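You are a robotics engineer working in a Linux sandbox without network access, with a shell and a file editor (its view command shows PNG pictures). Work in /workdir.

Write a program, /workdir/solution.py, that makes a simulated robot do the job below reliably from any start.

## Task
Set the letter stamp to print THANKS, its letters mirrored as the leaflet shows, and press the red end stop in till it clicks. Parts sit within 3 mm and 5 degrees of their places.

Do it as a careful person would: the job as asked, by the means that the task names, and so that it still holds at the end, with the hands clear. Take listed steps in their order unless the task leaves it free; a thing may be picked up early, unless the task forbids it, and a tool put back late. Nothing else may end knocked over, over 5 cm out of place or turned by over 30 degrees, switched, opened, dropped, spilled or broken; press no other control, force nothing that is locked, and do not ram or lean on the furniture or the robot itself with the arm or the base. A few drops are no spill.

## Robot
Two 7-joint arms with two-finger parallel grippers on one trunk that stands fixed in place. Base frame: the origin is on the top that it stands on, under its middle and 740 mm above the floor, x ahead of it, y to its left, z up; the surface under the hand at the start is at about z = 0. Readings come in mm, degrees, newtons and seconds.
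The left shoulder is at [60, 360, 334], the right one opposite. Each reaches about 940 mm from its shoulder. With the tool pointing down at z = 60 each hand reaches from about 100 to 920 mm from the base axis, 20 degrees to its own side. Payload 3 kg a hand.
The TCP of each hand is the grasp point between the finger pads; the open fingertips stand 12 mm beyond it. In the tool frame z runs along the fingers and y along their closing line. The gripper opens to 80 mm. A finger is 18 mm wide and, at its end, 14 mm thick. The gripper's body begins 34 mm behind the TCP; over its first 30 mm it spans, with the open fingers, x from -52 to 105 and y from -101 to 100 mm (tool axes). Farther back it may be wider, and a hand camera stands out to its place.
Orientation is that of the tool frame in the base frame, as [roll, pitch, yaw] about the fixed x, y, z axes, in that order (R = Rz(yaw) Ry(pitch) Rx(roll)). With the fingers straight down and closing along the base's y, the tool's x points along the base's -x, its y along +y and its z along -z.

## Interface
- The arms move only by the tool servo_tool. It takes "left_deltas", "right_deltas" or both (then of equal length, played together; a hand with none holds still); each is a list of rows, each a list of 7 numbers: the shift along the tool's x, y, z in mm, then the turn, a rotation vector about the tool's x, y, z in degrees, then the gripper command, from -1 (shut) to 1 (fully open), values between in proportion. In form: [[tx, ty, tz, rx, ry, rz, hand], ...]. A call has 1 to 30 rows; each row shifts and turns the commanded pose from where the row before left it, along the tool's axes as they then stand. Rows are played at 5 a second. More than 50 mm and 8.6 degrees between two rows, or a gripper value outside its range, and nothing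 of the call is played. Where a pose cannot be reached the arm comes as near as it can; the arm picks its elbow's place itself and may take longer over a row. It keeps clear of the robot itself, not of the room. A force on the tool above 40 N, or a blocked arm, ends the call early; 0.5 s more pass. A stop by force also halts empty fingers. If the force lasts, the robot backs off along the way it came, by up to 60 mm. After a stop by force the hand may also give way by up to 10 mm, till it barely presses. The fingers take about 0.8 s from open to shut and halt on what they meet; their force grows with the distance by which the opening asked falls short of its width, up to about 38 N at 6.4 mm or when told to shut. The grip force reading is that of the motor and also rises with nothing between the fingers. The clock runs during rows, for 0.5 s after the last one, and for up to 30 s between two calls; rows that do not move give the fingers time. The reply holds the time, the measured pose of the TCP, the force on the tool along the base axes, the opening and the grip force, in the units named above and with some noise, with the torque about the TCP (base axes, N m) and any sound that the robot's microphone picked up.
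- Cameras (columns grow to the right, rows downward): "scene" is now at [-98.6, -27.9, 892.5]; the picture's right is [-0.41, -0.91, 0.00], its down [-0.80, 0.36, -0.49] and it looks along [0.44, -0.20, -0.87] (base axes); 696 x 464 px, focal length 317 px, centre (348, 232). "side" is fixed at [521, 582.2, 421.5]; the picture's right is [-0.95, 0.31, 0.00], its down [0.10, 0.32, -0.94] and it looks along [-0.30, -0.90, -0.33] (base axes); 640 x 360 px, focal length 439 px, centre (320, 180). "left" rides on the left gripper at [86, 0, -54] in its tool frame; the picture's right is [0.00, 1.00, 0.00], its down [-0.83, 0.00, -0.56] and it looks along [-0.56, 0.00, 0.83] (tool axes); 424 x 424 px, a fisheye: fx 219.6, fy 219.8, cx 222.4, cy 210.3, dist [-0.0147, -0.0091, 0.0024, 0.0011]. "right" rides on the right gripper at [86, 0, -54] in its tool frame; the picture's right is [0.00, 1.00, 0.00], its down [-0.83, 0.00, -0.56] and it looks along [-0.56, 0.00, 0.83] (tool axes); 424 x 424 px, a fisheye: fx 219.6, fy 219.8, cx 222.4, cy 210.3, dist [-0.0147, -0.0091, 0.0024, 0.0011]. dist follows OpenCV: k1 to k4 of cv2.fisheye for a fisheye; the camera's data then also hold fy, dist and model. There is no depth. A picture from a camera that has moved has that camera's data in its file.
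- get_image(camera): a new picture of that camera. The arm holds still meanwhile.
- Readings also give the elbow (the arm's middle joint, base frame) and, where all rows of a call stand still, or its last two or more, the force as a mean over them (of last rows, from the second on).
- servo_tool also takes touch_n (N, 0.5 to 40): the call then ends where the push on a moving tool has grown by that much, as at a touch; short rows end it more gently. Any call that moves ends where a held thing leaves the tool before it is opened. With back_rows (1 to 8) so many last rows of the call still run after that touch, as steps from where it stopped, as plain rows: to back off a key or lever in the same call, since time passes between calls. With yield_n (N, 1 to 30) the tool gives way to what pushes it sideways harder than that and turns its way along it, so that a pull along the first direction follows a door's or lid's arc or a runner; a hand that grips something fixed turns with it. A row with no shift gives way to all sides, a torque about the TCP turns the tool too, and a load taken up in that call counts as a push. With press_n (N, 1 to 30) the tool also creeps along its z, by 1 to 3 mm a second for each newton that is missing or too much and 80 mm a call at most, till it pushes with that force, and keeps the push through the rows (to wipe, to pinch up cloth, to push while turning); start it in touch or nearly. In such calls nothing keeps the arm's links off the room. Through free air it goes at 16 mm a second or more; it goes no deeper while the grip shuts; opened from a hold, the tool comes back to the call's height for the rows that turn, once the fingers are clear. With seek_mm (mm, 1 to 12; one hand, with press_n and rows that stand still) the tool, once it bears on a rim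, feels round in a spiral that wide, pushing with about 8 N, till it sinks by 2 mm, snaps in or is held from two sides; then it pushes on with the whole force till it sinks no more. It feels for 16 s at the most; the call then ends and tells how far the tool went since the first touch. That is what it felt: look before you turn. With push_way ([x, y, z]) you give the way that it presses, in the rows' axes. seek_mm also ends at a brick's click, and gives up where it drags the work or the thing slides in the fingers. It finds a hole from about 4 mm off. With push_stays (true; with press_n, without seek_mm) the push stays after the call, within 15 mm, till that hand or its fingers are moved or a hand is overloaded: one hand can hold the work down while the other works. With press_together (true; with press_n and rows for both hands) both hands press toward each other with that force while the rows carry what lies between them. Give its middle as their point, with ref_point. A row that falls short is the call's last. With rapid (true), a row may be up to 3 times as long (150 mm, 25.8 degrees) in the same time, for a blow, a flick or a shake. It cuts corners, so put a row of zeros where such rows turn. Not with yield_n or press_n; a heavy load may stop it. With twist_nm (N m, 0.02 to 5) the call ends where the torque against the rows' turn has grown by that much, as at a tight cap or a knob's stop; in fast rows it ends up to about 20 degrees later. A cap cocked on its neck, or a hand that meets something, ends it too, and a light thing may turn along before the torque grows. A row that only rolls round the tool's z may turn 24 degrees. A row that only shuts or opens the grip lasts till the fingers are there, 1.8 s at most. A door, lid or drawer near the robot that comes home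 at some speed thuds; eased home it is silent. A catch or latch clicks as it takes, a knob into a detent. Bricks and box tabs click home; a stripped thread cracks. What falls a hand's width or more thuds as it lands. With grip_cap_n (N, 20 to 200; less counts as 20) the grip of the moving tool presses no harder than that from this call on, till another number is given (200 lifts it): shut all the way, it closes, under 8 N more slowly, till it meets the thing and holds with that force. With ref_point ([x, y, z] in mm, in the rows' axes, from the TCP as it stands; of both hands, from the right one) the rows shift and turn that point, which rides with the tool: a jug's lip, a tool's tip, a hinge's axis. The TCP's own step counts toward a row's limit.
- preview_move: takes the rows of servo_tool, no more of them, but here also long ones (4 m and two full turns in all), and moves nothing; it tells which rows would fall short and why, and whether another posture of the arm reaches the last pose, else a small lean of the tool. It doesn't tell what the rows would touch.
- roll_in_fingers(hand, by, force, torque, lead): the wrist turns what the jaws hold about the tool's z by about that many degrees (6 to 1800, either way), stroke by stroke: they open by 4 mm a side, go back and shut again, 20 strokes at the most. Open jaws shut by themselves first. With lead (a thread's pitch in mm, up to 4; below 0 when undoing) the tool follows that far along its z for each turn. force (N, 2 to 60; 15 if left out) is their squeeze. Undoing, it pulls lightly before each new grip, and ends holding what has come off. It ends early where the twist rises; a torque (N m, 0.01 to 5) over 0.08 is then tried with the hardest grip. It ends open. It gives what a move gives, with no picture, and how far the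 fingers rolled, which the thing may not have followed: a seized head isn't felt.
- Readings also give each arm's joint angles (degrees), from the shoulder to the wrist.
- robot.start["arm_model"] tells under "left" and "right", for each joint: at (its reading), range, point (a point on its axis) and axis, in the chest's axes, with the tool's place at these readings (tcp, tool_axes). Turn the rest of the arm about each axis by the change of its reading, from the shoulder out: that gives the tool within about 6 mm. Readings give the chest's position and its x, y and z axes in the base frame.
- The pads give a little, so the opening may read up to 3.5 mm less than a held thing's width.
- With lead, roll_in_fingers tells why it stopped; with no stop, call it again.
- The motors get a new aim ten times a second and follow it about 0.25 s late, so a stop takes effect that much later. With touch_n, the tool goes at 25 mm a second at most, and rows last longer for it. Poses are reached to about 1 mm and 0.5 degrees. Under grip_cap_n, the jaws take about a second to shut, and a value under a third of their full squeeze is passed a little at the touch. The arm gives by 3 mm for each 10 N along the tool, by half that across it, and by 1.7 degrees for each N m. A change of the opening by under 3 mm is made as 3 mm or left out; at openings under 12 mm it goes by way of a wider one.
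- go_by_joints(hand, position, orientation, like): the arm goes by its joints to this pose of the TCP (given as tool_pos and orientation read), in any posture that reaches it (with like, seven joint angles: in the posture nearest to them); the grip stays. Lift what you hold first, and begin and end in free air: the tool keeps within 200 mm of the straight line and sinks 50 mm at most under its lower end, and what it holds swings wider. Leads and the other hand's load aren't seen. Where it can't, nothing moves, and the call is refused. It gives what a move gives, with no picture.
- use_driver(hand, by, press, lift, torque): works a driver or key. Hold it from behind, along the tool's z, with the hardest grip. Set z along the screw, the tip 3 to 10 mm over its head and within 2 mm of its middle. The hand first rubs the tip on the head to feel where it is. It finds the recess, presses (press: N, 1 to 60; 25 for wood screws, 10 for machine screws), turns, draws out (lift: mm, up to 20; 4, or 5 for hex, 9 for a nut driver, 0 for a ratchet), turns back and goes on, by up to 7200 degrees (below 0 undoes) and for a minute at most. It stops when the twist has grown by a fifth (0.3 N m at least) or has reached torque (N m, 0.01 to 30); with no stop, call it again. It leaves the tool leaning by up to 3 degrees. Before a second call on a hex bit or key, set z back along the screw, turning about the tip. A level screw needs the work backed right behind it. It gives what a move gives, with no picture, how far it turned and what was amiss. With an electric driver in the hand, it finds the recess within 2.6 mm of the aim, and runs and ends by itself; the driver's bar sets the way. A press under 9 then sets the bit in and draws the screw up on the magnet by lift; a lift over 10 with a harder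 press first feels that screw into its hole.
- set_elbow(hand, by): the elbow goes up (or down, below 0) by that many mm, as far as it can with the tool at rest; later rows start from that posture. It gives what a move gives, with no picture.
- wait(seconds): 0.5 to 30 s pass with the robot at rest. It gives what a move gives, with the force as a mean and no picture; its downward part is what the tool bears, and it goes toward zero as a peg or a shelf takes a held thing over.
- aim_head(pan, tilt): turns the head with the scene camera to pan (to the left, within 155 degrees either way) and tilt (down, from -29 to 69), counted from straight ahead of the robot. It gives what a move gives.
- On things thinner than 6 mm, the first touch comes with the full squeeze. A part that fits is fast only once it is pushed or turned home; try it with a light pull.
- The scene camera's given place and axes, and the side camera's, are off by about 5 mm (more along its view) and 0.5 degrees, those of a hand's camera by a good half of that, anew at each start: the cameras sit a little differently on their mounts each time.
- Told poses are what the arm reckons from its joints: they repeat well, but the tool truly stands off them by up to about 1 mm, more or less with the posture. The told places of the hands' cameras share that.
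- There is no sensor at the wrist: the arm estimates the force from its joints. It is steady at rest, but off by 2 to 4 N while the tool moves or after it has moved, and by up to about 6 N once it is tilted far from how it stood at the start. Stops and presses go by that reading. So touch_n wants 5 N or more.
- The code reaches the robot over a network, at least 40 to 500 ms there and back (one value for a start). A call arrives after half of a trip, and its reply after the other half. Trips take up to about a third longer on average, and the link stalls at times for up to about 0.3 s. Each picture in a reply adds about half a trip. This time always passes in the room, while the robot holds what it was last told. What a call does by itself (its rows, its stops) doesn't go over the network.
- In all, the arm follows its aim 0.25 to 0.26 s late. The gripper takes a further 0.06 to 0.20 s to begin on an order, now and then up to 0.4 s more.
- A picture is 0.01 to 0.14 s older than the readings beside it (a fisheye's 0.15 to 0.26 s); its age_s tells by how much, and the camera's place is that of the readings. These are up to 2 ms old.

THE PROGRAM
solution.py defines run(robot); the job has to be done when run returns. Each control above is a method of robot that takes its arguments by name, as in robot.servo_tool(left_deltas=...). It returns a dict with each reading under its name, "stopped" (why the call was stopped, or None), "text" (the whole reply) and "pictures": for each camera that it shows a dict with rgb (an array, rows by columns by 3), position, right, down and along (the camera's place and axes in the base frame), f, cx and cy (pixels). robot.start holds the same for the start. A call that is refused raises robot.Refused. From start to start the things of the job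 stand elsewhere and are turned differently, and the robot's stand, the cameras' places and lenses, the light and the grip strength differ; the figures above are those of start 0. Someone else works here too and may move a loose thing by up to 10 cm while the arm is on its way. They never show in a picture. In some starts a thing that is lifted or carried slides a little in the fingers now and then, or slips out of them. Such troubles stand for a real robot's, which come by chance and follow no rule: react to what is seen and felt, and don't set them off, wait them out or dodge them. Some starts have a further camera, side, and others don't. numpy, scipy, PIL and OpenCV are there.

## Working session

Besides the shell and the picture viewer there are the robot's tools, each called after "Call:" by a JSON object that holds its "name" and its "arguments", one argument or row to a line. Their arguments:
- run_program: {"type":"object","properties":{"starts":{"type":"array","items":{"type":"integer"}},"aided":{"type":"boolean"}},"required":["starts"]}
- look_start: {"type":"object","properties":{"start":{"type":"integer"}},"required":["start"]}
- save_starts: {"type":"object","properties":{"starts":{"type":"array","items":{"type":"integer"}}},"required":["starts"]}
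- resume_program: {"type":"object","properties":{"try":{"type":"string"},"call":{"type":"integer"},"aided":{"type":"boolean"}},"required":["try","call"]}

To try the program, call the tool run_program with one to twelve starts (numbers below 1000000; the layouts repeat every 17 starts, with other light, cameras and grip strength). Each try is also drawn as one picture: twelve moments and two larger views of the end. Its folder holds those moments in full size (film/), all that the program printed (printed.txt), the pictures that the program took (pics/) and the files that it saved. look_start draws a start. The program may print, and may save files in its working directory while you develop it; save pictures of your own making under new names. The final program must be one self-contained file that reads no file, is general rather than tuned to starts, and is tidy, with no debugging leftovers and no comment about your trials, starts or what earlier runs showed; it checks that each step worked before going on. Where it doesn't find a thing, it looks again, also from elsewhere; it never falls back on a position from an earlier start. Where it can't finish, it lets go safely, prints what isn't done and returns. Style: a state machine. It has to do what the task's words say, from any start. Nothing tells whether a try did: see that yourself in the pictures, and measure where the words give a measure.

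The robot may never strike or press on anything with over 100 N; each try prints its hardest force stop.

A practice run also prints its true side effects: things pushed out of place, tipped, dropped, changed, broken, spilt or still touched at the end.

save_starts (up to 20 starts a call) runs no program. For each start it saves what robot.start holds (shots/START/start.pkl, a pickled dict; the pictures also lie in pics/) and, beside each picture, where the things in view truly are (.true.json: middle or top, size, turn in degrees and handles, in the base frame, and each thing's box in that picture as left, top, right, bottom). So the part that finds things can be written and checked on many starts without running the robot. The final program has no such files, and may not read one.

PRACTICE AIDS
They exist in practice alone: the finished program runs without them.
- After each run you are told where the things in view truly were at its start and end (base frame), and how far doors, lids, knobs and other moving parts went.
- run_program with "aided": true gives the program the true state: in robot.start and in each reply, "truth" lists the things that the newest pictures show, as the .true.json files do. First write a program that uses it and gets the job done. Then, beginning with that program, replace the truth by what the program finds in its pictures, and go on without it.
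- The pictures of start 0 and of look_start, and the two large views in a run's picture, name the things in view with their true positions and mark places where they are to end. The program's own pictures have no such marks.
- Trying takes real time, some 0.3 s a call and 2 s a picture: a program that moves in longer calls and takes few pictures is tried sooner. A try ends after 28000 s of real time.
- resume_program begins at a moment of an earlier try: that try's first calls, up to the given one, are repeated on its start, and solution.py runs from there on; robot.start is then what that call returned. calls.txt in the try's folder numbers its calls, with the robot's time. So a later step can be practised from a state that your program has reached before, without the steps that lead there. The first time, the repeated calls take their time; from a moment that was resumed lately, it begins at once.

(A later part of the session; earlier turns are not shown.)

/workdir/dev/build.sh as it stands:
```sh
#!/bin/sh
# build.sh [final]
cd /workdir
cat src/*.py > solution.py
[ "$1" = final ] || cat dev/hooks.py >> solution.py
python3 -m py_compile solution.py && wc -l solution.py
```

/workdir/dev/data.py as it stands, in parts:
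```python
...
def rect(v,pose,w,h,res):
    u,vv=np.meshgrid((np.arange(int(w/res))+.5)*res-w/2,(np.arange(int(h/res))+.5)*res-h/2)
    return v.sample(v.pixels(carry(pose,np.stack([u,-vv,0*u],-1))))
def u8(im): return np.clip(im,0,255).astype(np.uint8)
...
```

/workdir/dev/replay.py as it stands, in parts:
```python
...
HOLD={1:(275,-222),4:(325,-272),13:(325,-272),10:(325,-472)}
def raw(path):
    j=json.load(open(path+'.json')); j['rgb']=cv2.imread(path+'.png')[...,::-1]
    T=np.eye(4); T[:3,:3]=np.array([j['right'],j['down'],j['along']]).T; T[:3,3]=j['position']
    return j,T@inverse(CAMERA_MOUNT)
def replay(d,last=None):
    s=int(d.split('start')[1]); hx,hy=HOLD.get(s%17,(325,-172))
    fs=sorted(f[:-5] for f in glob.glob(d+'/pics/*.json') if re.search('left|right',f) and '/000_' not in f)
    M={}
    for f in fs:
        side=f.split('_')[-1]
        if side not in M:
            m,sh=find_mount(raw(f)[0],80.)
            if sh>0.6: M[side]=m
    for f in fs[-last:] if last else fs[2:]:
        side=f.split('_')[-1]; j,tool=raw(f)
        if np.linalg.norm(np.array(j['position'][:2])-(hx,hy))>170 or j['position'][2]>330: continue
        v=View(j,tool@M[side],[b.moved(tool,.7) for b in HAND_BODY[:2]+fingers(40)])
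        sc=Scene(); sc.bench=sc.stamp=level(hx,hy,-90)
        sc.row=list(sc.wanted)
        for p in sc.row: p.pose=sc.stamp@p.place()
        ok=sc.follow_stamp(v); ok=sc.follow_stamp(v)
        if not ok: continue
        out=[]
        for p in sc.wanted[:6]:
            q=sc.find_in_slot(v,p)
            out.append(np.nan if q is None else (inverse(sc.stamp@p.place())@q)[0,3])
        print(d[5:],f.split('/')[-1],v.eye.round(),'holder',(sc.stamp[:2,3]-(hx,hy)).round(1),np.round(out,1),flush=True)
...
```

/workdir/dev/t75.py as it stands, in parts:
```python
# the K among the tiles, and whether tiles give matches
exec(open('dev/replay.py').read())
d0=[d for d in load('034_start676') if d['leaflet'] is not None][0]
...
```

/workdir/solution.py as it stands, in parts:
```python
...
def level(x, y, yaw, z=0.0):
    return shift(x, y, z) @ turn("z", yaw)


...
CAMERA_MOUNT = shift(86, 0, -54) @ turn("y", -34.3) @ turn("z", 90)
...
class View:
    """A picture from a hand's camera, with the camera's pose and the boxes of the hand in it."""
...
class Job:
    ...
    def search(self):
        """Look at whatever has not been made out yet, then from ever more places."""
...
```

```bash
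cd /workdir && sed -n '/^PRESS/,$p' runs/036_start668/trace.txt | cut -c1-190 | head -30; tail -32 runs/033_start668/calls.txt | tr '\n' ';'; echo; tail -32 runs/036_start668/calls.txt | tr '\n' ';'; echo; grep -ho "F\[[^]]*\]" runs/036_start6*/trace.txt | tr -d 'F[]' | awk '{f=sqrt($1*$1+$2*$2+$3*$3); if(f>15) print f}' | sort -n | tail
```

```text
PRESS cpu51
   #228 t334 l [262.5 -61.9  87.8] rel[-109.5  -63.5   87.8] h158 t37 gap37.3 F[ 1.9 -1.6  0.1] q[28, 22, 24, 137, 63, 46, -15]  
   #229 t336 l [326.6 -97.7 145.4] rel[-73.5   0.4 145.4] h90 t0 gap37.3 F[ 0.8 -1.1 -0.3] q[55, 14, 4, 132, -2, 35, -28]  
   #230 t337 l [326.4 -97.6 145. ] rel[-73.6   0.2 145. ] h90 t0 gap37.3 F[ 0.8 -1.2 -0.1] q[55, 14, 5, 132, -2, 35, -28]  
   look 32 (call 231)
  holder [ 325.  -171.5    0.2] -90.32 share 0.96
   #232 t339 l [326.4 -97.6 145. ] rel[-73.9   1.  145. ] h90 t0 gap0.0 F[ 0.8 -1.   0.1] q[55, 14, 5, 132, -2, 35, -28]  
   #233 t341 l [325.5 -97.9 114.1] rel[-73.6   0.1 114.1] h90 t0 gap0.0 F[-0.6 -1.1 -0.8] q[55, 18, 5, 132, -3, 31, -28]  
   #234 t343 l [325.6 -98.2 109.6] rel[-73.3   0.2 109.6] h90 t0 gap0.0 F[-0.1 -0.8 -0.1] q[55, 18, 4, 132, -3, 30, -28]  
   #235 t345 l [325.5 -98.  105.1] rel[-73.5   0.1 105.1] h90 t0 gap0.0 F[-0.4 -0.7  0. ] q[55, 19, 4, 132, -3, 30, -28]  
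   #236 t346 l [325.7 -98.  102.1] rel[-73.5   0.3 102.1] h90 t0 gap0.0 F[-0.3 -0.8  0.5] q[55, 20, 4, 132, -3, 29, -28]  
   #237 t348 l [325.7 -98.2 101.6] rel[-73.3   0.3 101.6] h90 t0 gap0.0 F[-0.1 -0.7  2.9] q[55, 20, 4, 132, -3, 29, -28]  
   #238 t349 l [325.9 -98.4 101.5] rel[-73.1   0.5 101.5] h90 t0 gap0.0 F[-1.1  1.   8.2] q[55, 20, 4, 131, -3, 29, -28]  
   #239 t351 l [325.8 -98.4 101.4] rel[-73.1   0.4 101.4] h90 t0 gap0.0 F[-0.5  1.7 12.1] q[55, 20, 4, 132, -3, 29, -28]  
   #240 t352 l [325.8 -98.6 101.3] rel[-72.9   0.4 101.3] h90 t0 gap0.0 F[-1.   3.6 16.8] q[55, 20, 4, 131, -3, 29, -28]  
   #241 t354 l [325.8 -99.  101.1] rel[-72.5   0.4 101.1] h90 t0 gap0.0 F[-1.6  5.  21.4] q[55, 20, 4, 131, -3, 29, -28]  
   #242 t355 l [325.7 -98.7 100.3] rel[-72.8   0.3 100.3] h90 t-0 gap0.0 F[-5.5  8.  24.7] q[55, 20, 5, 131, -3, 29, -28] heard: snap['heard'] 
   #243 t356 l [325.  -98.3 145.6] rel[-73.2  -0.4 145.6] h90 t0 gap0.0 F[-1.2 -0.9  0. ] q[54, 14, 6, 132, -2, 35, -28]  
CHOOSE cpu52
INSPECT cpu52
   #244 t359 l [ 394.1 -171.9  165.5] rel[  0.   69.2 165.5] h-180 t15 gap0.0 F[-0.4 -0.4 -0.8] q[44, 30, 13, 101, 7, 58, 51]  
   #245 t360 l [ 394.  -171.9  165.6] rel[  0.   69.1 165.6] h-180 t15 gap0.0 F[-0.6 -0.4 -0.7] q[44, 30, 13, 101, 7, 58, 51]  
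   look 33 (call 246)
  holder [ 326.5 -172.4   -0.1] -90.29 share 0.77
    refine T 0.97->0.98
    refine T 0.54->0.54
  inslot T [-0.1  0.3 -0.3][-0.2  0.  -0.1]
    refine H 0.96->0.98
  inslot H [-0.2  0.2 -0.5][-0.2  0.2 -0.1]
    refine A 0.97->0.99
222 326.9 s go_by_joints;223 327.7 s servo_tool;224 327.8 s get_image;225 329.2 s servo_tool;226 331.0 s servo_tool;227 332.2 s servo_tool;228 334.4 s servo_tool;229 335.4 s servo_tool;230 336.8 s servo_tool;231 337.6 s servo_tool;232 337.7 s get_image;233 341.5 s go_by_joints;234 343.8 s go_by_joints;235 344.6 s servo_tool;236 344.7 s get_image;237 346.0 s servo_tool;238 348.4 s servo_tool;239 350.4 s servo_tool;240 352.2 s servo_tool;241 353.8 s servo_tool;242 355.1 s servo_tool;243 356.5 s servo_tool;244 357.9 s servo_tool;245 359.3 s servo_tool;246 360.7 s servo_tool;247 362.1 s servo_tool;248 363.7 s servo_tool;249 366.6 s go_by_joints;250 367.4 s servo_tool;251 367.4 s get_image;252 370.2 s go_by_joints;253 371.8 s go_by_joints;
217 319.5 s go_by_joints;218 320.3 s servo_tool;219 320.4 s get_image;220 321.8 s servo_tool;221 323.6 s servo_tool;222 324.7 s servo_tool;223 326.9 s servo_tool;224 327.9 s servo_tool;225 329.3 s servo_tool;226 330.1 s servo_tool;227 330.2 s get_image;228 334.2 s go_by_joints;229 336.5 s go_by_joints;230 337.3 s servo_tool;231 337.4 s get_image;232 338.7 s servo_tool;233 341.1 s servo_tool;234 343.1 s servo_tool;235 344.9 s servo_tool;236 346.5 s servo_tool;237 347.9 s servo_tool;238 349.3 s servo_tool;239 350.7 s servo_tool;240 352.1 s servo_tool;241 353.5 s servo_tool;242 354.9 s servo_tool;243 356.5 s servo_tool;244 359.4 s go_by_joints;245 360.2 s servo_tool;246 360.3 s get_image;247 362.4 s go_by_joints;248 364.2 s go_by_joints;
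16.0003
17.2105
22.0345
26.5394
```

```bash
cd /workdir && dev/build.sh final && cp solution.py dev/final_v13.py && rm -rf dev/src_v13 && cp -r src dev/src_v13 && diff dev/final_v12.py solution.py; awk 'length>100' solution.py | wc -l; python3 -m pyflakes solution.py 2>&1 | head; grep -n "open(\|pickle\|truth\|import " solution.py
```

```text
2182 solution.py
161c161,163
< NEIGHBOURS = Box((-1200, -365), (-150, 412), (0, 40), pad=5)  # another kit
---
> NEIGHBOURS = Box((-1200, -515), (-150, 412), (0, 40), pad=5)  # another kit, but for its tiles
> TILES = [Box((-26, 26), (-15, 15), (0, 34), shift(*at))
>          for at in lattice((-385, -470), (-65, 10, 85), [0])]
1236c1238
<         return ([box.moved(self.bench, pad) for box in (HOLDER, *CRADLE, PEG_PLATE)]
---
>         return ([box.moved(self.bench, pad) for box in (HOLDER, *CRADLE, PEG_PLATE, *TILES)]
1339a1342,1343
>         by_a_tile = any(tile.moved(self.bench).distance(spot) < 25 for tile in TILES)
>         least = SURE if by_a_tile else LIKELY  # a tile's corner looks much like a block
1350c1354
<             if best.score > min(SURE, max(LIKELY, rival + 0.12)):
---
>             if best.score > min(SURE, max(least, rival + 0.12)):
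1355c1359
<         return best if best and best.score > (SURE if best.part.name == STOP else LIKELY) else None
---
>         return best if best and best.score > (SURE if best.part.name == STOP else least) else None
1728c1732
<                      (280, 0), (-320, 0), (-380, -230), (-300, 280), (280, 260))
---
>                      (280, 0), (-320, 0), (-380, -230), (-300, 280), (280, 260), (-440, 40))
0
python3.13: No module named pyflakes
5:import functools
6:import itertools
7:from collections import namedtuple
8:from enum import Enum, auto
10:import cv2
11:import numpy as np
12:from scipy.spatial.transform import Rotation
```

Call:
{"name": "run_program", "arguments": {
  "starts": [674,675,677,678,679,680,682,683,693,698,724,741]
}}

```text
start 674: the program ran to its end; ended at 430 s after 264 calls; force stops 0; side effects: none; picture: runs/037_start674/film.png
truly, at the start (base frame, mm): letter t block middle [246.0, -124.0, 15.0], turned -128.0 degrees; letter h block middle [193.0, -213.0, 15.0], turned 133.0 degrees; letter a block middle [369.0, -476.0, 15.0], turned -62.0 degrees; letter n block middle [194.0, -25.0, 15.0], turned -6.0 degrees; letter k block middle [362.0, -35.0, 15.0], turned 75.0 degrees; letter s block middle [490.0, 62.0, 15.0], turned 77.0 degrees; end stop middle [177.0, -121.0, 8.0], turned 100.0 degrees; stamp leaflet middle [550.0, -223.0, 133.0], turned -100.0 degrees; letter r block middle [265.0, -377.0, 15.0], turned -86.0 degrees; stamp holder middle [325.0, -172.0, 41.0], turned -90.0 degrees; letter e block middle [335.0, 38.0, 15.0], turned -96.0 degrees; gold diamond middle [410.0, 213.0, 13.0], turned -96.0 degrees
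truly, at the end (base frame, mm): letter t block middle [325.0, -239.0, 79.0], turned -90.0 degrees; letter h block middle [325.0, -217.0, 79.0], turned 90.0 degrees; letter a block middle [325.0, -192.0, 79.0], turned -90.0 degrees; letter n block middle [325.0, -166.0, 79.0], turned 90.0 degrees; letter k block middle [325.0, -143.0, 79.0], turned -90.0 degrees; letter s block middle [325.0, -122.0, 79.0], turned -89.0 degrees; end stop middle [325.0, -103.0, 71.0], turned 91.0 degrees
The letter T is in the slot.
GRIP: the fingers missed the letter H
The letter H is in the slot.
The letter A is in the slot.
The letter N is in the slot.
The letter K is in the slot.
The letter S is in the slot.
The end stop is in the slot.
Done: the stamp is set to THANKS and its end stop has clicked.

start 675: the program ran to its end; ended at 469 s after 321 calls; force stops 0; side effects: none; picture: runs/037_start675/film.png
truly, at the start (base frame, mm): letter t block middle [468.0, -84.0, 15.0], turned -121.0 degrees; letter h block middle [259.0, -258.0, 15.0], turned 41.0 degrees; letter a block middle [376.0, -454.0, 15.0], turned 59.0 degrees; letter n block middle [471.0, 60.0, 15.0], turned -57.0 degrees; letter k block middle [451.0, -151.0, 15.0], turned -23.0 degrees; letter s block middle [471.0, -233.0, 15.0], turned -54.0 degrees; end stop middle [164.0, -202.0, 8.0], turned -128.0 degrees; stamp leaflet middle [605.0, -268.0, 133.0], turned -90.0 degrees; letter r block middle [265.0, -377.0, 15.0], turned -86.0 degrees; stamp holder middle [325.0, -172.0, 41.0], turned -90.0 degrees; letter e block middle [335.0, 38.0, 15.0], turned -96.0 degrees; gold diamond middle [410.0, 213.0, 13.0], turned -96.0 degrees
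truly, at the end (base frame, mm): letter t block middle [325.0, -239.0, 79.0], turned -90.0 degrees; letter h block middle [325.0, -217.0, 79.0], turned 90.0 degrees; letter a block middle [325.0, -192.0, 79.0], turned -90.0 degrees; letter n block middle [326.0, -166.0, 79.0], turned -90.0 degrees; letter k block middle [325.0, -143.0, 79.0], turned -90.0 degrees; letter s block middle [326.0, -122.0, 79.0], turned -90.0 degrees; end stop middle [325.0, -103.0, 71.0], turned 90.0 degrees
The letter T is in the slot.
The letter H is in the slot.
GRIP: the fingers missed the letter A
CARRY: the right arm was stopped: stopped (right hand): the held thing left the tool; the commanded pose is now the measured one
The letter A is in the slot.
The letter N is in the slot.
The letter K is in the slot.
The letter S is in the slot.
The end stop is in the slot.
Done: the stamp is set to THANKS and its end stop has clicked.

start 677: the program ran to its end; ended at 406 s after 236 calls; force stops 0; side effects: none; picture: runs/037_start677/film.png
truly, at the start (base frame, mm): letter t block middle [243.0, 30.0, 15.0], turned 69.0 degrees; letter h block middle [178.0, -204.0, 15.0], turned 41.0 degrees; letter a block middle [407.0, -269.0, 15.0], turned -8.0 degrees; letter n block middle [236.0, -83.0, 15.0], turned 157.0 degrees; letter k block middle [403.0, -136.0, 15.0], turned 72.0 degrees; letter s block middle [340.0, 88.0, 15.0], turned 126.0 degrees; end stop middle [305.0, -28.0, 8.0], turned 77.0 degrees; stamp leaflet middle [598.0, -167.0, 133.0], turned -83.0 degrees; gold diamond middle [410.0, 213.0, 13.0], turned -96.0 degrees; letter e block middle [335.0, 38.0, 15.0], turned -96.0 degrees; beige diamond middle [335.0, 213.0, 8.0], turned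 -83.0 degrees; gold diamond middle [410.0, 298.0, 13.0], turned -111.0 degrees; stamp holder middle [325.0, -172.0, 41.0], turned -90.0 degrees
truly, at the end (base frame, mm): letter t block middle [325.0, -240.0, 79.0], turned -90.0 degrees; letter h block middle [326.0, -218.0, 79.0], turned 90.0 degrees; letter a block middle [325.0, -193.0, 79.0], turned -90.0 degrees; letter n block middle [325.0, -167.0, 79.0], turned 90.0 degrees; letter k block middle [325.0, -143.0, 79.0], turned -90.0 degrees; letter s block middle [325.0, -123.0, 79.0], turned -90.0 degrees; end stop middle [325.0, -103.0, 71.0], turned 90.0 degrees
The letter T is in the slot.
The letter H is in the slot.
The letter A is in the slot.
The letter N is in the slot.
The letter K is in the slot.
The letter S is in the slot.
The end stop is in the slot.
Done: the stamp is set to THANKS and its end stop has clicked.

start 678: the program ran to its end; ended at 422 s after 263 calls; force stops 0; side effects: none; picture: runs/037_start678/film.png
truly, at the start (base frame, mm): letter t block middle [352.0, -329.0, 15.0], turned -103.0 degrees; letter h block middle [191.0, -322.0, 15.0], turned 170.0 degrees; letter a block middle [221.0, -124.0, 15.0], turned -63.0 degrees; letter n block middle [185.0, -58.0, 15.0], turned -172.0 degrees; letter k block middle [244.0, -300.0, 15.0], turned -164.0 degrees; letter s block middle [258.0, -211.0, 15.0], turned -176.0 degrees; end stop middle [294.0, -21.0, 8.0], turned 101.0 degrees; stamp leaflet middle [594.0, -51.0, 133.0], turned -92.0 degrees; letter r block middle [265.0, -377.0, 15.0], turned -86.0 degrees; stamp holder middle [325.0, -172.0, 41.0], turned -90.0 degrees; letter e block middle [335.0, 38.0, 15.0], turned -96.0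 degrees; gold diamond middle [410.0, 213.0, 13.0], turned -96.0 degrees
truly, at the end (base frame, mm): letter t block middle [325.0, -239.0, 79.0], turned -90.0 degrees; letter h block middle [325.0, -217.0, 79.0], turned -90.0 degrees; letter a block middle [325.0, -192.0, 79.0], turned -90.0 degrees; letter n block middle [325.0, -166.0, 79.0], turned -90.0 degrees; letter k block middle [325.0, -143.0, 79.0], turned -90.0 degrees; letter s block middle [325.0, -122.0, 79.0], turned -90.0 degrees; end stop middle [325.0, -103.0, 71.0], turned 91.0 degrees
The letter T is in the slot.
The letter H is in the slot.
The letter A is in the slot.
The letter N is in the slot.
The letter K is in the slot.
The letter S is in the slot.
GRIP: the left arm was stopped: stopped in row 4 (left hand): the held thing left the tool; the commanded pose is now the measured one
The end stop is in the slot.
Done: the stamp is set to THANKS and its end stop has clicked.

start 679: the program ran to its end; ended at 560 s after 344 calls; force stops 0; side effects: none; picture: runs/037_start679/film.png
truly, at the start (base frame, mm): letter t block middle [146.0, -217.0, 15.0], turned 107.0 degrees; letter h block middle [389.0, -178.0, 15.0], turned -129.0 degrees; letter a block middle [445.0, -121.0, 15.0], turned 102.0 degrees; letter n block middle [111.0, -16.0, 15.0], turned -156.0 degrees; letter k block middle [395.0, -226.0, 15.0], turned -73.0 degrees; letter s block middle [397.0, -79.0, 15.0], turned -165.0 degrees; end stop middle [235.0, 76.0, 8.0], turned -165.0 degrees; letter r block middle [265.0, -377.0, 15.0], turned -86.0 degrees; stamp holder middle [325.0, -172.0, 41.0], turned -90.0 degrees; stamp leaflet middle [615.0, -173.0, 133.0], turned -91.0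 degrees; letter e block middle [335.0, 38.0, 15.0], turned -96.0 degrees
truly, at the end (base frame, mm): letter t block middle [325.0, -239.0, 79.0], turned -90.0 degrees; letter h block middle [325.0, -217.0, 79.0], turned -90.0 degrees; letter a block middle [325.0, -192.0, 79.0], turned -90.0 degrees; letter n block middle [325.0, -167.0, 79.0], turned -90.0 degrees; letter k block middle [325.0, -143.0, 79.0], turned -90.0 degrees; letter s block middle [325.0, -121.0, 79.0], turned -90.0 degrees; end stop middle [325.0, -103.0, 71.0], turned 89.0 degrees
The letter T is in the slot.
CARRY: the left arm was stopped: stopped (left hand): the held thing left the tool; the commanded pose is now the measured one
The letter H is in the slot.
The letter A is in the slot.
The letter N is in the slot.
The letter K is in the slot.
The letter S is in the slot.
The end stop is in the slot.
Done: the stamp is set to THANKS and its end stop has clicked.

start 680: the program ran to its end; ended at 716 s after 387 calls; force stops 0; side effects: none; picture: runs/037_start680/film.png
truly, at the start (base frame, mm): letter t block middle [189.0, -255.0, 15.0], turned -29.0 degrees; letter h block middle [254.0, -324.0, 15.0], turned -157.0 degrees; letter a block middle [427.0, -137.0, 15.0], turned -96.0 degrees; letter n block middle [414.0, -225.0, 15.0], turned 54.0 degrees; letter k block middle [340.0, -370.0, 15.0], turned 7.0 degrees; letter s block middle [410.0, -317.0, 15.0], turned 27.0 degrees; end stop middle [393.0, 58.0, 8.0], turned 105.0 degrees; stamp leaflet middle [605.0, -103.0, 133.0], turned -90.0 degrees; stamp holder middle [325.0, -172.0, 41.0], turned -90.0 degrees; letter e block middle [335.0, 38.0, 15.0], turned -96.0 degrees; letter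 r block middle [265.0, -377.0, 15.0], turned -86.0 degrees
truly, at the end (base frame, mm): letter t block middle [326.0, -239.0, 79.0], turned -90.0 degrees; letter h block middle [326.0, -217.0, 79.0], turned -90.0 degrees; letter a block middle [326.0, -192.0, 79.0], turned -90.0 degrees; letter n block middle [326.0, -167.0, 79.0], turned 90.0 degrees; letter k block middle [326.0, -143.0, 79.0], turned -90.0 degrees; letter s block middle [326.0, -122.0, 79.0], turned -90.0 degrees; end stop middle [326.0, -103.0, 71.0], turned -90.0 degrees
CARRY: the left arm was stopped: stopped (left hand): the held thing left the tool; the commanded pose is now the measured one
GRIP: the fingers missed the letter T
The letter T is in the slot.
The letter H is in the slot.
The letter A is in the slot.
The letter N is in the slot.
The letter K is in the slot.
The letter S is in the slot.
AIM: the end stop is not seen between the fingers
CARRY: the left arm was stopped: stopped (left hand): the held thing left the tool; the commanded pose is now the measured one
The end stop is in the slot.
Done: the stamp is set to THANKS and its end stop has clicked.

start 682: the program ran to its end; ended at 372 s after 233 calls; force stops 0; side effects: none; picture: runs/037_start682/film.png
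truly, at the start (base frame, mm): letter t block middle [250.0, -265.0, 15.0], turned -130.0 degrees; letter h block middle [274.0, -320.0, 15.0], turned 81.0 degrees; letter a block middle [353.0, -392.0, 15.0], turned 2.0 degrees; letter n block middle [217.0, -35.0, 15.0], turned -173.0 degrees; letter k block middle [295.0, -500.0, 15.0], turned -81.0 degrees; letter s block middle [249.0, -143.0, 15.0], turned -22.0 degrees; end stop middle [282.0, -41.0, 8.0], turned 11.0 degrees; stamp leaflet middle [589.0, -263.0, 133.0], turned -100.0 degrees; letter r block middle [265.0, -377.0, 15.0], turned -86.0 degrees; stamp holder middle [325.0, -172.0, 41.0], turned -90.0 degrees; letter e block middle [335.0, 38.0, 15.0], turned -96.0 degrees
truly, at the end (base frame, mm): letter t block middle [326.0, -239.0, 79.0], turned -90.0 degrees; letter h block middle [326.0, -217.0, 79.0], turned 90.0 degrees; letter a block middle [326.0, -192.0, 79.0], turned -90.0 degrees; letter n block middle [325.0, -166.0, 79.0], turned -90.0 degrees; letter k block middle [326.0, -143.0, 79.0], turned -90.0 degrees; letter s block middle [326.0, -122.0, 79.0], turned -90.0 degrees; end stop middle [325.0, -102.0, 71.0], turned 91.0 degrees
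The letter T is in the slot.
The letter H is in the slot.
The letter A is in the slot.
The letter N is in the slot.
The letter K is in the slot.
The letter S is in the slot.
The end stop is in the slot.
Done: the stamp is set to THANKS and its end stop has clicked.

start 683: the program ran to its end; ended at 405 s after 272 calls; force stops 0; side effects: none; picture: runs/037_start683/film.png
truly, at the start (base frame, mm): letter t block middle [205.0, -116.0, 15.0], turned 6.0 degrees; letter h block middle [221.0, -392.0, 15.0], turned 176.0 degrees; letter a block middle [433.0, -240.0, 15.0], turned -32.0 degrees; letter n block middle [278.0, 72.0, 15.0], turned -161.0 degrees; letter k block middle [315.0, -375.0, 15.0], turned 116.0 degrees; letter s block middle [145.0, -244.0, 15.0], turned -48.0 degrees; end stop middle [429.0, -136.0, 8.0], turned 127.0 degrees; stamp leaflet middle [600.0, -240.0, 133.0], turned -92.0 degrees; stamp holder middle [325.0, -172.0, 41.0], turned -90.0 degrees; letter r block middle [265.0, -377.0, 15.0], turned -86.0 degrees; letter e block middle [335.0, 38.0, 15.0], turned -96.0 degrees
truly, at the end (base frame, mm): letter t block middle [325.0, -239.0, 79.0], turned -90.0 degrees; letter h block middle [325.0, -217.0, 79.0], turned 90.0 degrees; letter a block middle [326.0, -192.0, 79.0], turned -90.0 degrees; letter n block middle [325.0, -167.0, 79.0], turned -90.0 degrees; letter k block middle [326.0, -143.0, 79.0], turned -90.0 degrees; letter s block middle [325.0, -123.0, 79.0], turned -90.0 degrees; end stop middle [325.0, -103.0, 71.0], turned 90.0 degrees
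The letter T is in the slot.
GRIP: the fingers missed the letter H
The letter H is in the slot.
The letter A is in the slot.
The letter N is in the slot.
The letter K is in the slot.
The letter S is in the slot.
The end stop is in the slot.
Done: the stamp is set to THANKS and its end stop has clicked.

start 693: the program ran to its end; ended at 461 s after 289 calls; force stops 0; side effects: none; picture: runs/037_start693/film.png
truly, at the start (base frame, mm): letter t block middle [440.0, -48.0, 15.0], turned 56.0 degrees; letter h block middle [184.0, -437.0, 15.0], turned 91.0 degrees; letter a block middle [351.0, -539.0, 15.0], turned -140.0 degrees; letter n block middle [246.0, -329.0, 15.0], turned -103.0 degrees; letter k block middle [160.0, -234.0, 15.0], turned -74.0 degrees; letter s block middle [222.0, -210.0, 15.0], turned -50.0 degrees; end stop middle [399.0, -217.0, 8.0], turned 2.0 degrees; stamp leaflet middle [596.0, -148.0, 133.0], turned -83.0 degrees; letter r block middle [265.0, -477.0, 15.0], turned -86.0 degrees; stamp holder middle [325.0, -272.0, 41.0], turned -90.0 degrees; letter e block middle [335.0, -62.0, 15.0], turned -96.0 degrees; gold diamond middle [410.0, 113.0, 13.0], turned -96.0 degrees
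truly, at the end (base frame, mm): letter t block middle [326.0, -340.0, 79.0], turned -90.0 degrees; letter h block middle [326.0, -318.0, 79.0], turned -90.0 degrees; letter a block middle [326.0, -293.0, 79.0], turned -90.0 degrees; letter n block middle [326.0, -267.0, 79.0], turned -90.0 degrees; letter k block middle [326.0, -243.0, 79.0], turned -90.0 degrees; letter s block middle [326.0, -223.0, 79.0], turned -90.0 degrees; end stop middle [326.0, -203.0, 71.0], turned 89.0 degrees
The letter T is in the slot.
The letter H is in the slot.
The letter A is in the slot.
The letter N is in the slot.
The letter K is in the slot.
The letter S is in the slot.
The end stop is in the slot.
Done: the stamp is set to THANKS and its end stop has clicked.

start 698: the program ran to its end; ended at 561 s after 302 calls; force stops 0; side effects: none; picture: runs/037_start698/film.png
truly, at the start (base frame, mm): letter t block middle [228.0, -47.0, 15.0], turned -57.0 degrees; letter h block middle [364.0, -178.0, 15.0], turned 53.0 degrees; letter a block middle [393.0, -290.0, 15.0], turned 151.0 degrees; letter n block middle [151.0, -219.0, 15.0], turned 151.0 degrees; letter k block middle [288.0, -384.0, 15.0], turned 23.0 degrees; letter s block middle [129.0, -26.0, 15.0], turned 39.0 degrees; end stop middle [128.0, -147.0, 8.0], turned -29.0 degrees; stamp leaflet middle [537.0, -108.0, 133.0], turned -91.0 degrees; letter r block middle [215.0, -427.0, 15.0], turned -86.0 degrees; stamp holder middle [275.0, -222.0, 41.0], turned -90.0 degrees; letter e block middle [285.0, -12.0, 15.0], turned -96.0 degrees; gold diamond middle [360.0, 163.0, 13.0], turned -96.0 degrees
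truly, at the end (base frame, mm): letter t block middle [275.0, -289.0, 79.0], turned -90.0 degrees; letter h block middle [276.0, -267.0, 79.0], turned 90.0 degrees; letter a block middle [275.0, -242.0, 79.0], turned -90.0 degrees; letter n block middle [275.0, -217.0, 79.0], turned -90.0 degrees; letter k block middle [276.0, -193.0, 79.0], turned -90.0 degrees; letter s block middle [275.0, -173.0, 79.0], turned -90.0 degrees; end stop middle [275.0, -153.0, 71.0], turned 89.0 degrees
GRIP: the left arm was stopped: stopped in row 4 (left hand): the held thing left the tool; the commanded pose is now the measured one
The letter T is in the slot.
The letter H is in the slot.
The letter A is in the slot.
The letter N is in the slot.
The letter K is in the slot.
The letter S is in the slot.
The end stop is in the slot.
Done: the stamp is set to THANKS and its end stop has clicked.

start 724: the program ran to its end; ended at 475 s after 301 calls; force stops 0; side effects: none; picture: runs/037_start724/film.png
truly, at the start (base frame, mm): letter t block middle [161.0, -576.0, 15.0], turned -126.0 degrees; letter h block middle [444.0, -475.0, 15.0], turned -37.0 degrees; letter a block middle [418.0, -612.0, 15.0], turned 117.0 degrees; letter n block middle [355.0, -218.0, 15.0], turned -58.0 degrees; letter k block middle [439.0, -364.0, 15.0], turned 73.0 degrees; letter s block middle [219.0, -476.0, 15.0], turned 47.0 degrees; end stop middle [217.0, -340.0, 8.0], turned 40.0 degrees; gold diamond middle [410.0, -2.0, 13.0], turned -111.0 degrees; gold diamond middle [410.0, -87.0, 13.0], turned -96.0 degrees; sample mosaic middle [567.0, 148.0, 68.0], turned -90.0 degrees; gold diamond middle [335.0, -2.0, 13.0], turned -101.0 degrees; beige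 diamond middle [335.0, -87.0, 8.0], turned -83.0 degrees; black diamond middle [260.0, -2.0, 17.0], turned -97.0 degrees; black diamond middle [260.0, -87.0, 17.0], turned -88.0 degrees; hexagon frame middle [335.0, 148.0, 11.0], turned -90.0 degrees; letter r block middle [265.0, -677.0, 15.0], turned -86.0 degrees
truly, at the end (base frame, mm): letter t block middle [325.0, -539.0, 79.0], turned -90.0 degrees; letter h block middle [325.0, -517.0, 79.0], turned -90.0 degrees; letter a block middle [325.0, -492.0, 79.0], turned -90.0 degrees; letter n block middle [325.0, -467.0, 79.0], turned -90.0 degrees; letter k block middle [325.0, -443.0, 79.0], turned -90.0 degrees; letter s block middle [325.0, -422.0, 79.0], turned -91.0 degrees; end stop middle [325.0, -403.0, 71.0], turned 90.0 degrees
GRIP: the fingers missed the letter T
The letter T is in the slot.
The letter H is in the slot.
The letter A is in the slot.
The letter N is in the slot.
The letter K is in the slot.
The letter S is in the slot.
The end stop is in the slot.
Done: the stamp is set to THANKS and its end stop has clicked.

start 741: the program ran to its end; ended at 537 s after 286 calls; force stops 0; side effects: none; picture: runs/037_start741/film.png
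truly, at the start (base frame, mm): letter t block middle [161.0, -576.0, 15.0], turned -126.0 degrees; letter h block middle [444.0, -475.0, 15.0], turned -37.0 degrees; letter a block middle [418.0, -612.0, 15.0], turned 117.0 degrees; letter n block middle [355.0, -218.0, 15.0], turned -58.0 degrees; letter k block middle [439.0, -364.0, 15.0], turned 73.0 degrees; letter s block middle [219.0, -476.0, 15.0], turned 47.0 degrees; end stop middle [217.0, -340.0, 8.0], turned 40.0 degrees; sample mosaic middle [567.0, 148.0, 68.0], turned -90.0 degrees; gold diamond middle [410.0, -2.0, 13.0], turned -111.0 degrees; gold diamond middle [410.0, -87.0, 13.0], turned -96.0 degrees; letter r block middle [265.0, -677.0, 15.0], turned -86.0 degrees; gold diamond middle [335.0, -2.0, 13.0], turned -101.0 degrees; beige diamond middle [335.0, -87.0, 8.0], turned -83.0 degrees
truly, at the end (base frame, mm): letter t block middle [326.0, -540.0, 79.0], turned -90.0 degrees; letter h block middle [326.0, -518.0, 79.0], turned -90.0 degrees; letter a block middle [326.0, -493.0, 79.0], turned -90.0 degrees; letter n block middle [326.0, -467.0, 79.0], turned -90.0 degrees; letter k block middle [325.0, -442.0, 79.0], turned -90.0 degrees; letter s block middle [326.0, -421.0, 79.0], turned -90.0 degrees; end stop middle [325.0, -403.0, 71.0], turned 90.0 degrees
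The letter T is in the slot.
The letter H is in the slot.
The letter A is in the slot.
The letter N is in the slot.
The letter K is in the slot.
The letter S is in the slot.
The end stop is in the slot.
Done: the stamp is set to THANKS and its end stop has clicked.
```

```bash
cd /workdir && cmp solution.py dev/final_v13.py && cmp solution.py runs/037_start741/solution.py && echo "solution.py is the file that was tried" && python3 - <<'E'
exec(open('dev/replay.py').read())
ims=[]
for d in sorted(glob.glob('runs/037_*')):
    s=int(d.split('start')[1]); hx,hy=HOLD.get(s%17,(325,-172))
    f=sorted((f[:-5] for f in glob.glob(d+'/pics/*.json') if re.search('left|right',f)),key=lambda f:int(f.split('/')[-1].split('_')[0]))[-1]
    j,tool=raw(f); v=View(j,tool@CAMERA_MOUNT)
    im=np.ascontiguousarray(u8(rect(v,level(hx,hy,-90,90),200,70,0.4))[...,::-1])
    cv2.putText(im,str(s),(4,18),0,.6,(0,255,255),2); ims.append(im)
cv2.imwrite('/tmp/ends.png',np.vstack([np.hstack(ims[k:k+3]) for k in range(0,12,3)]))
E
```

```text
solution.py is the file that was tried
```

View /tmp/ends.png

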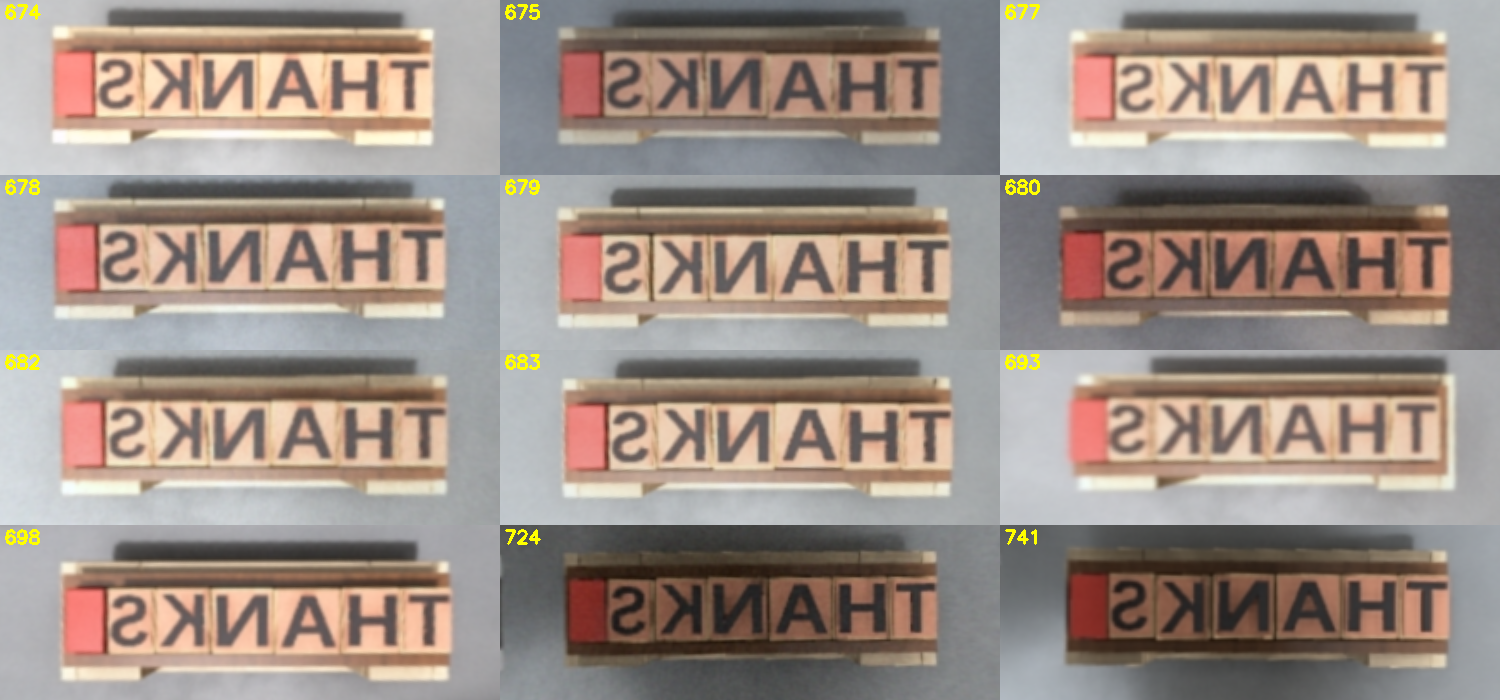

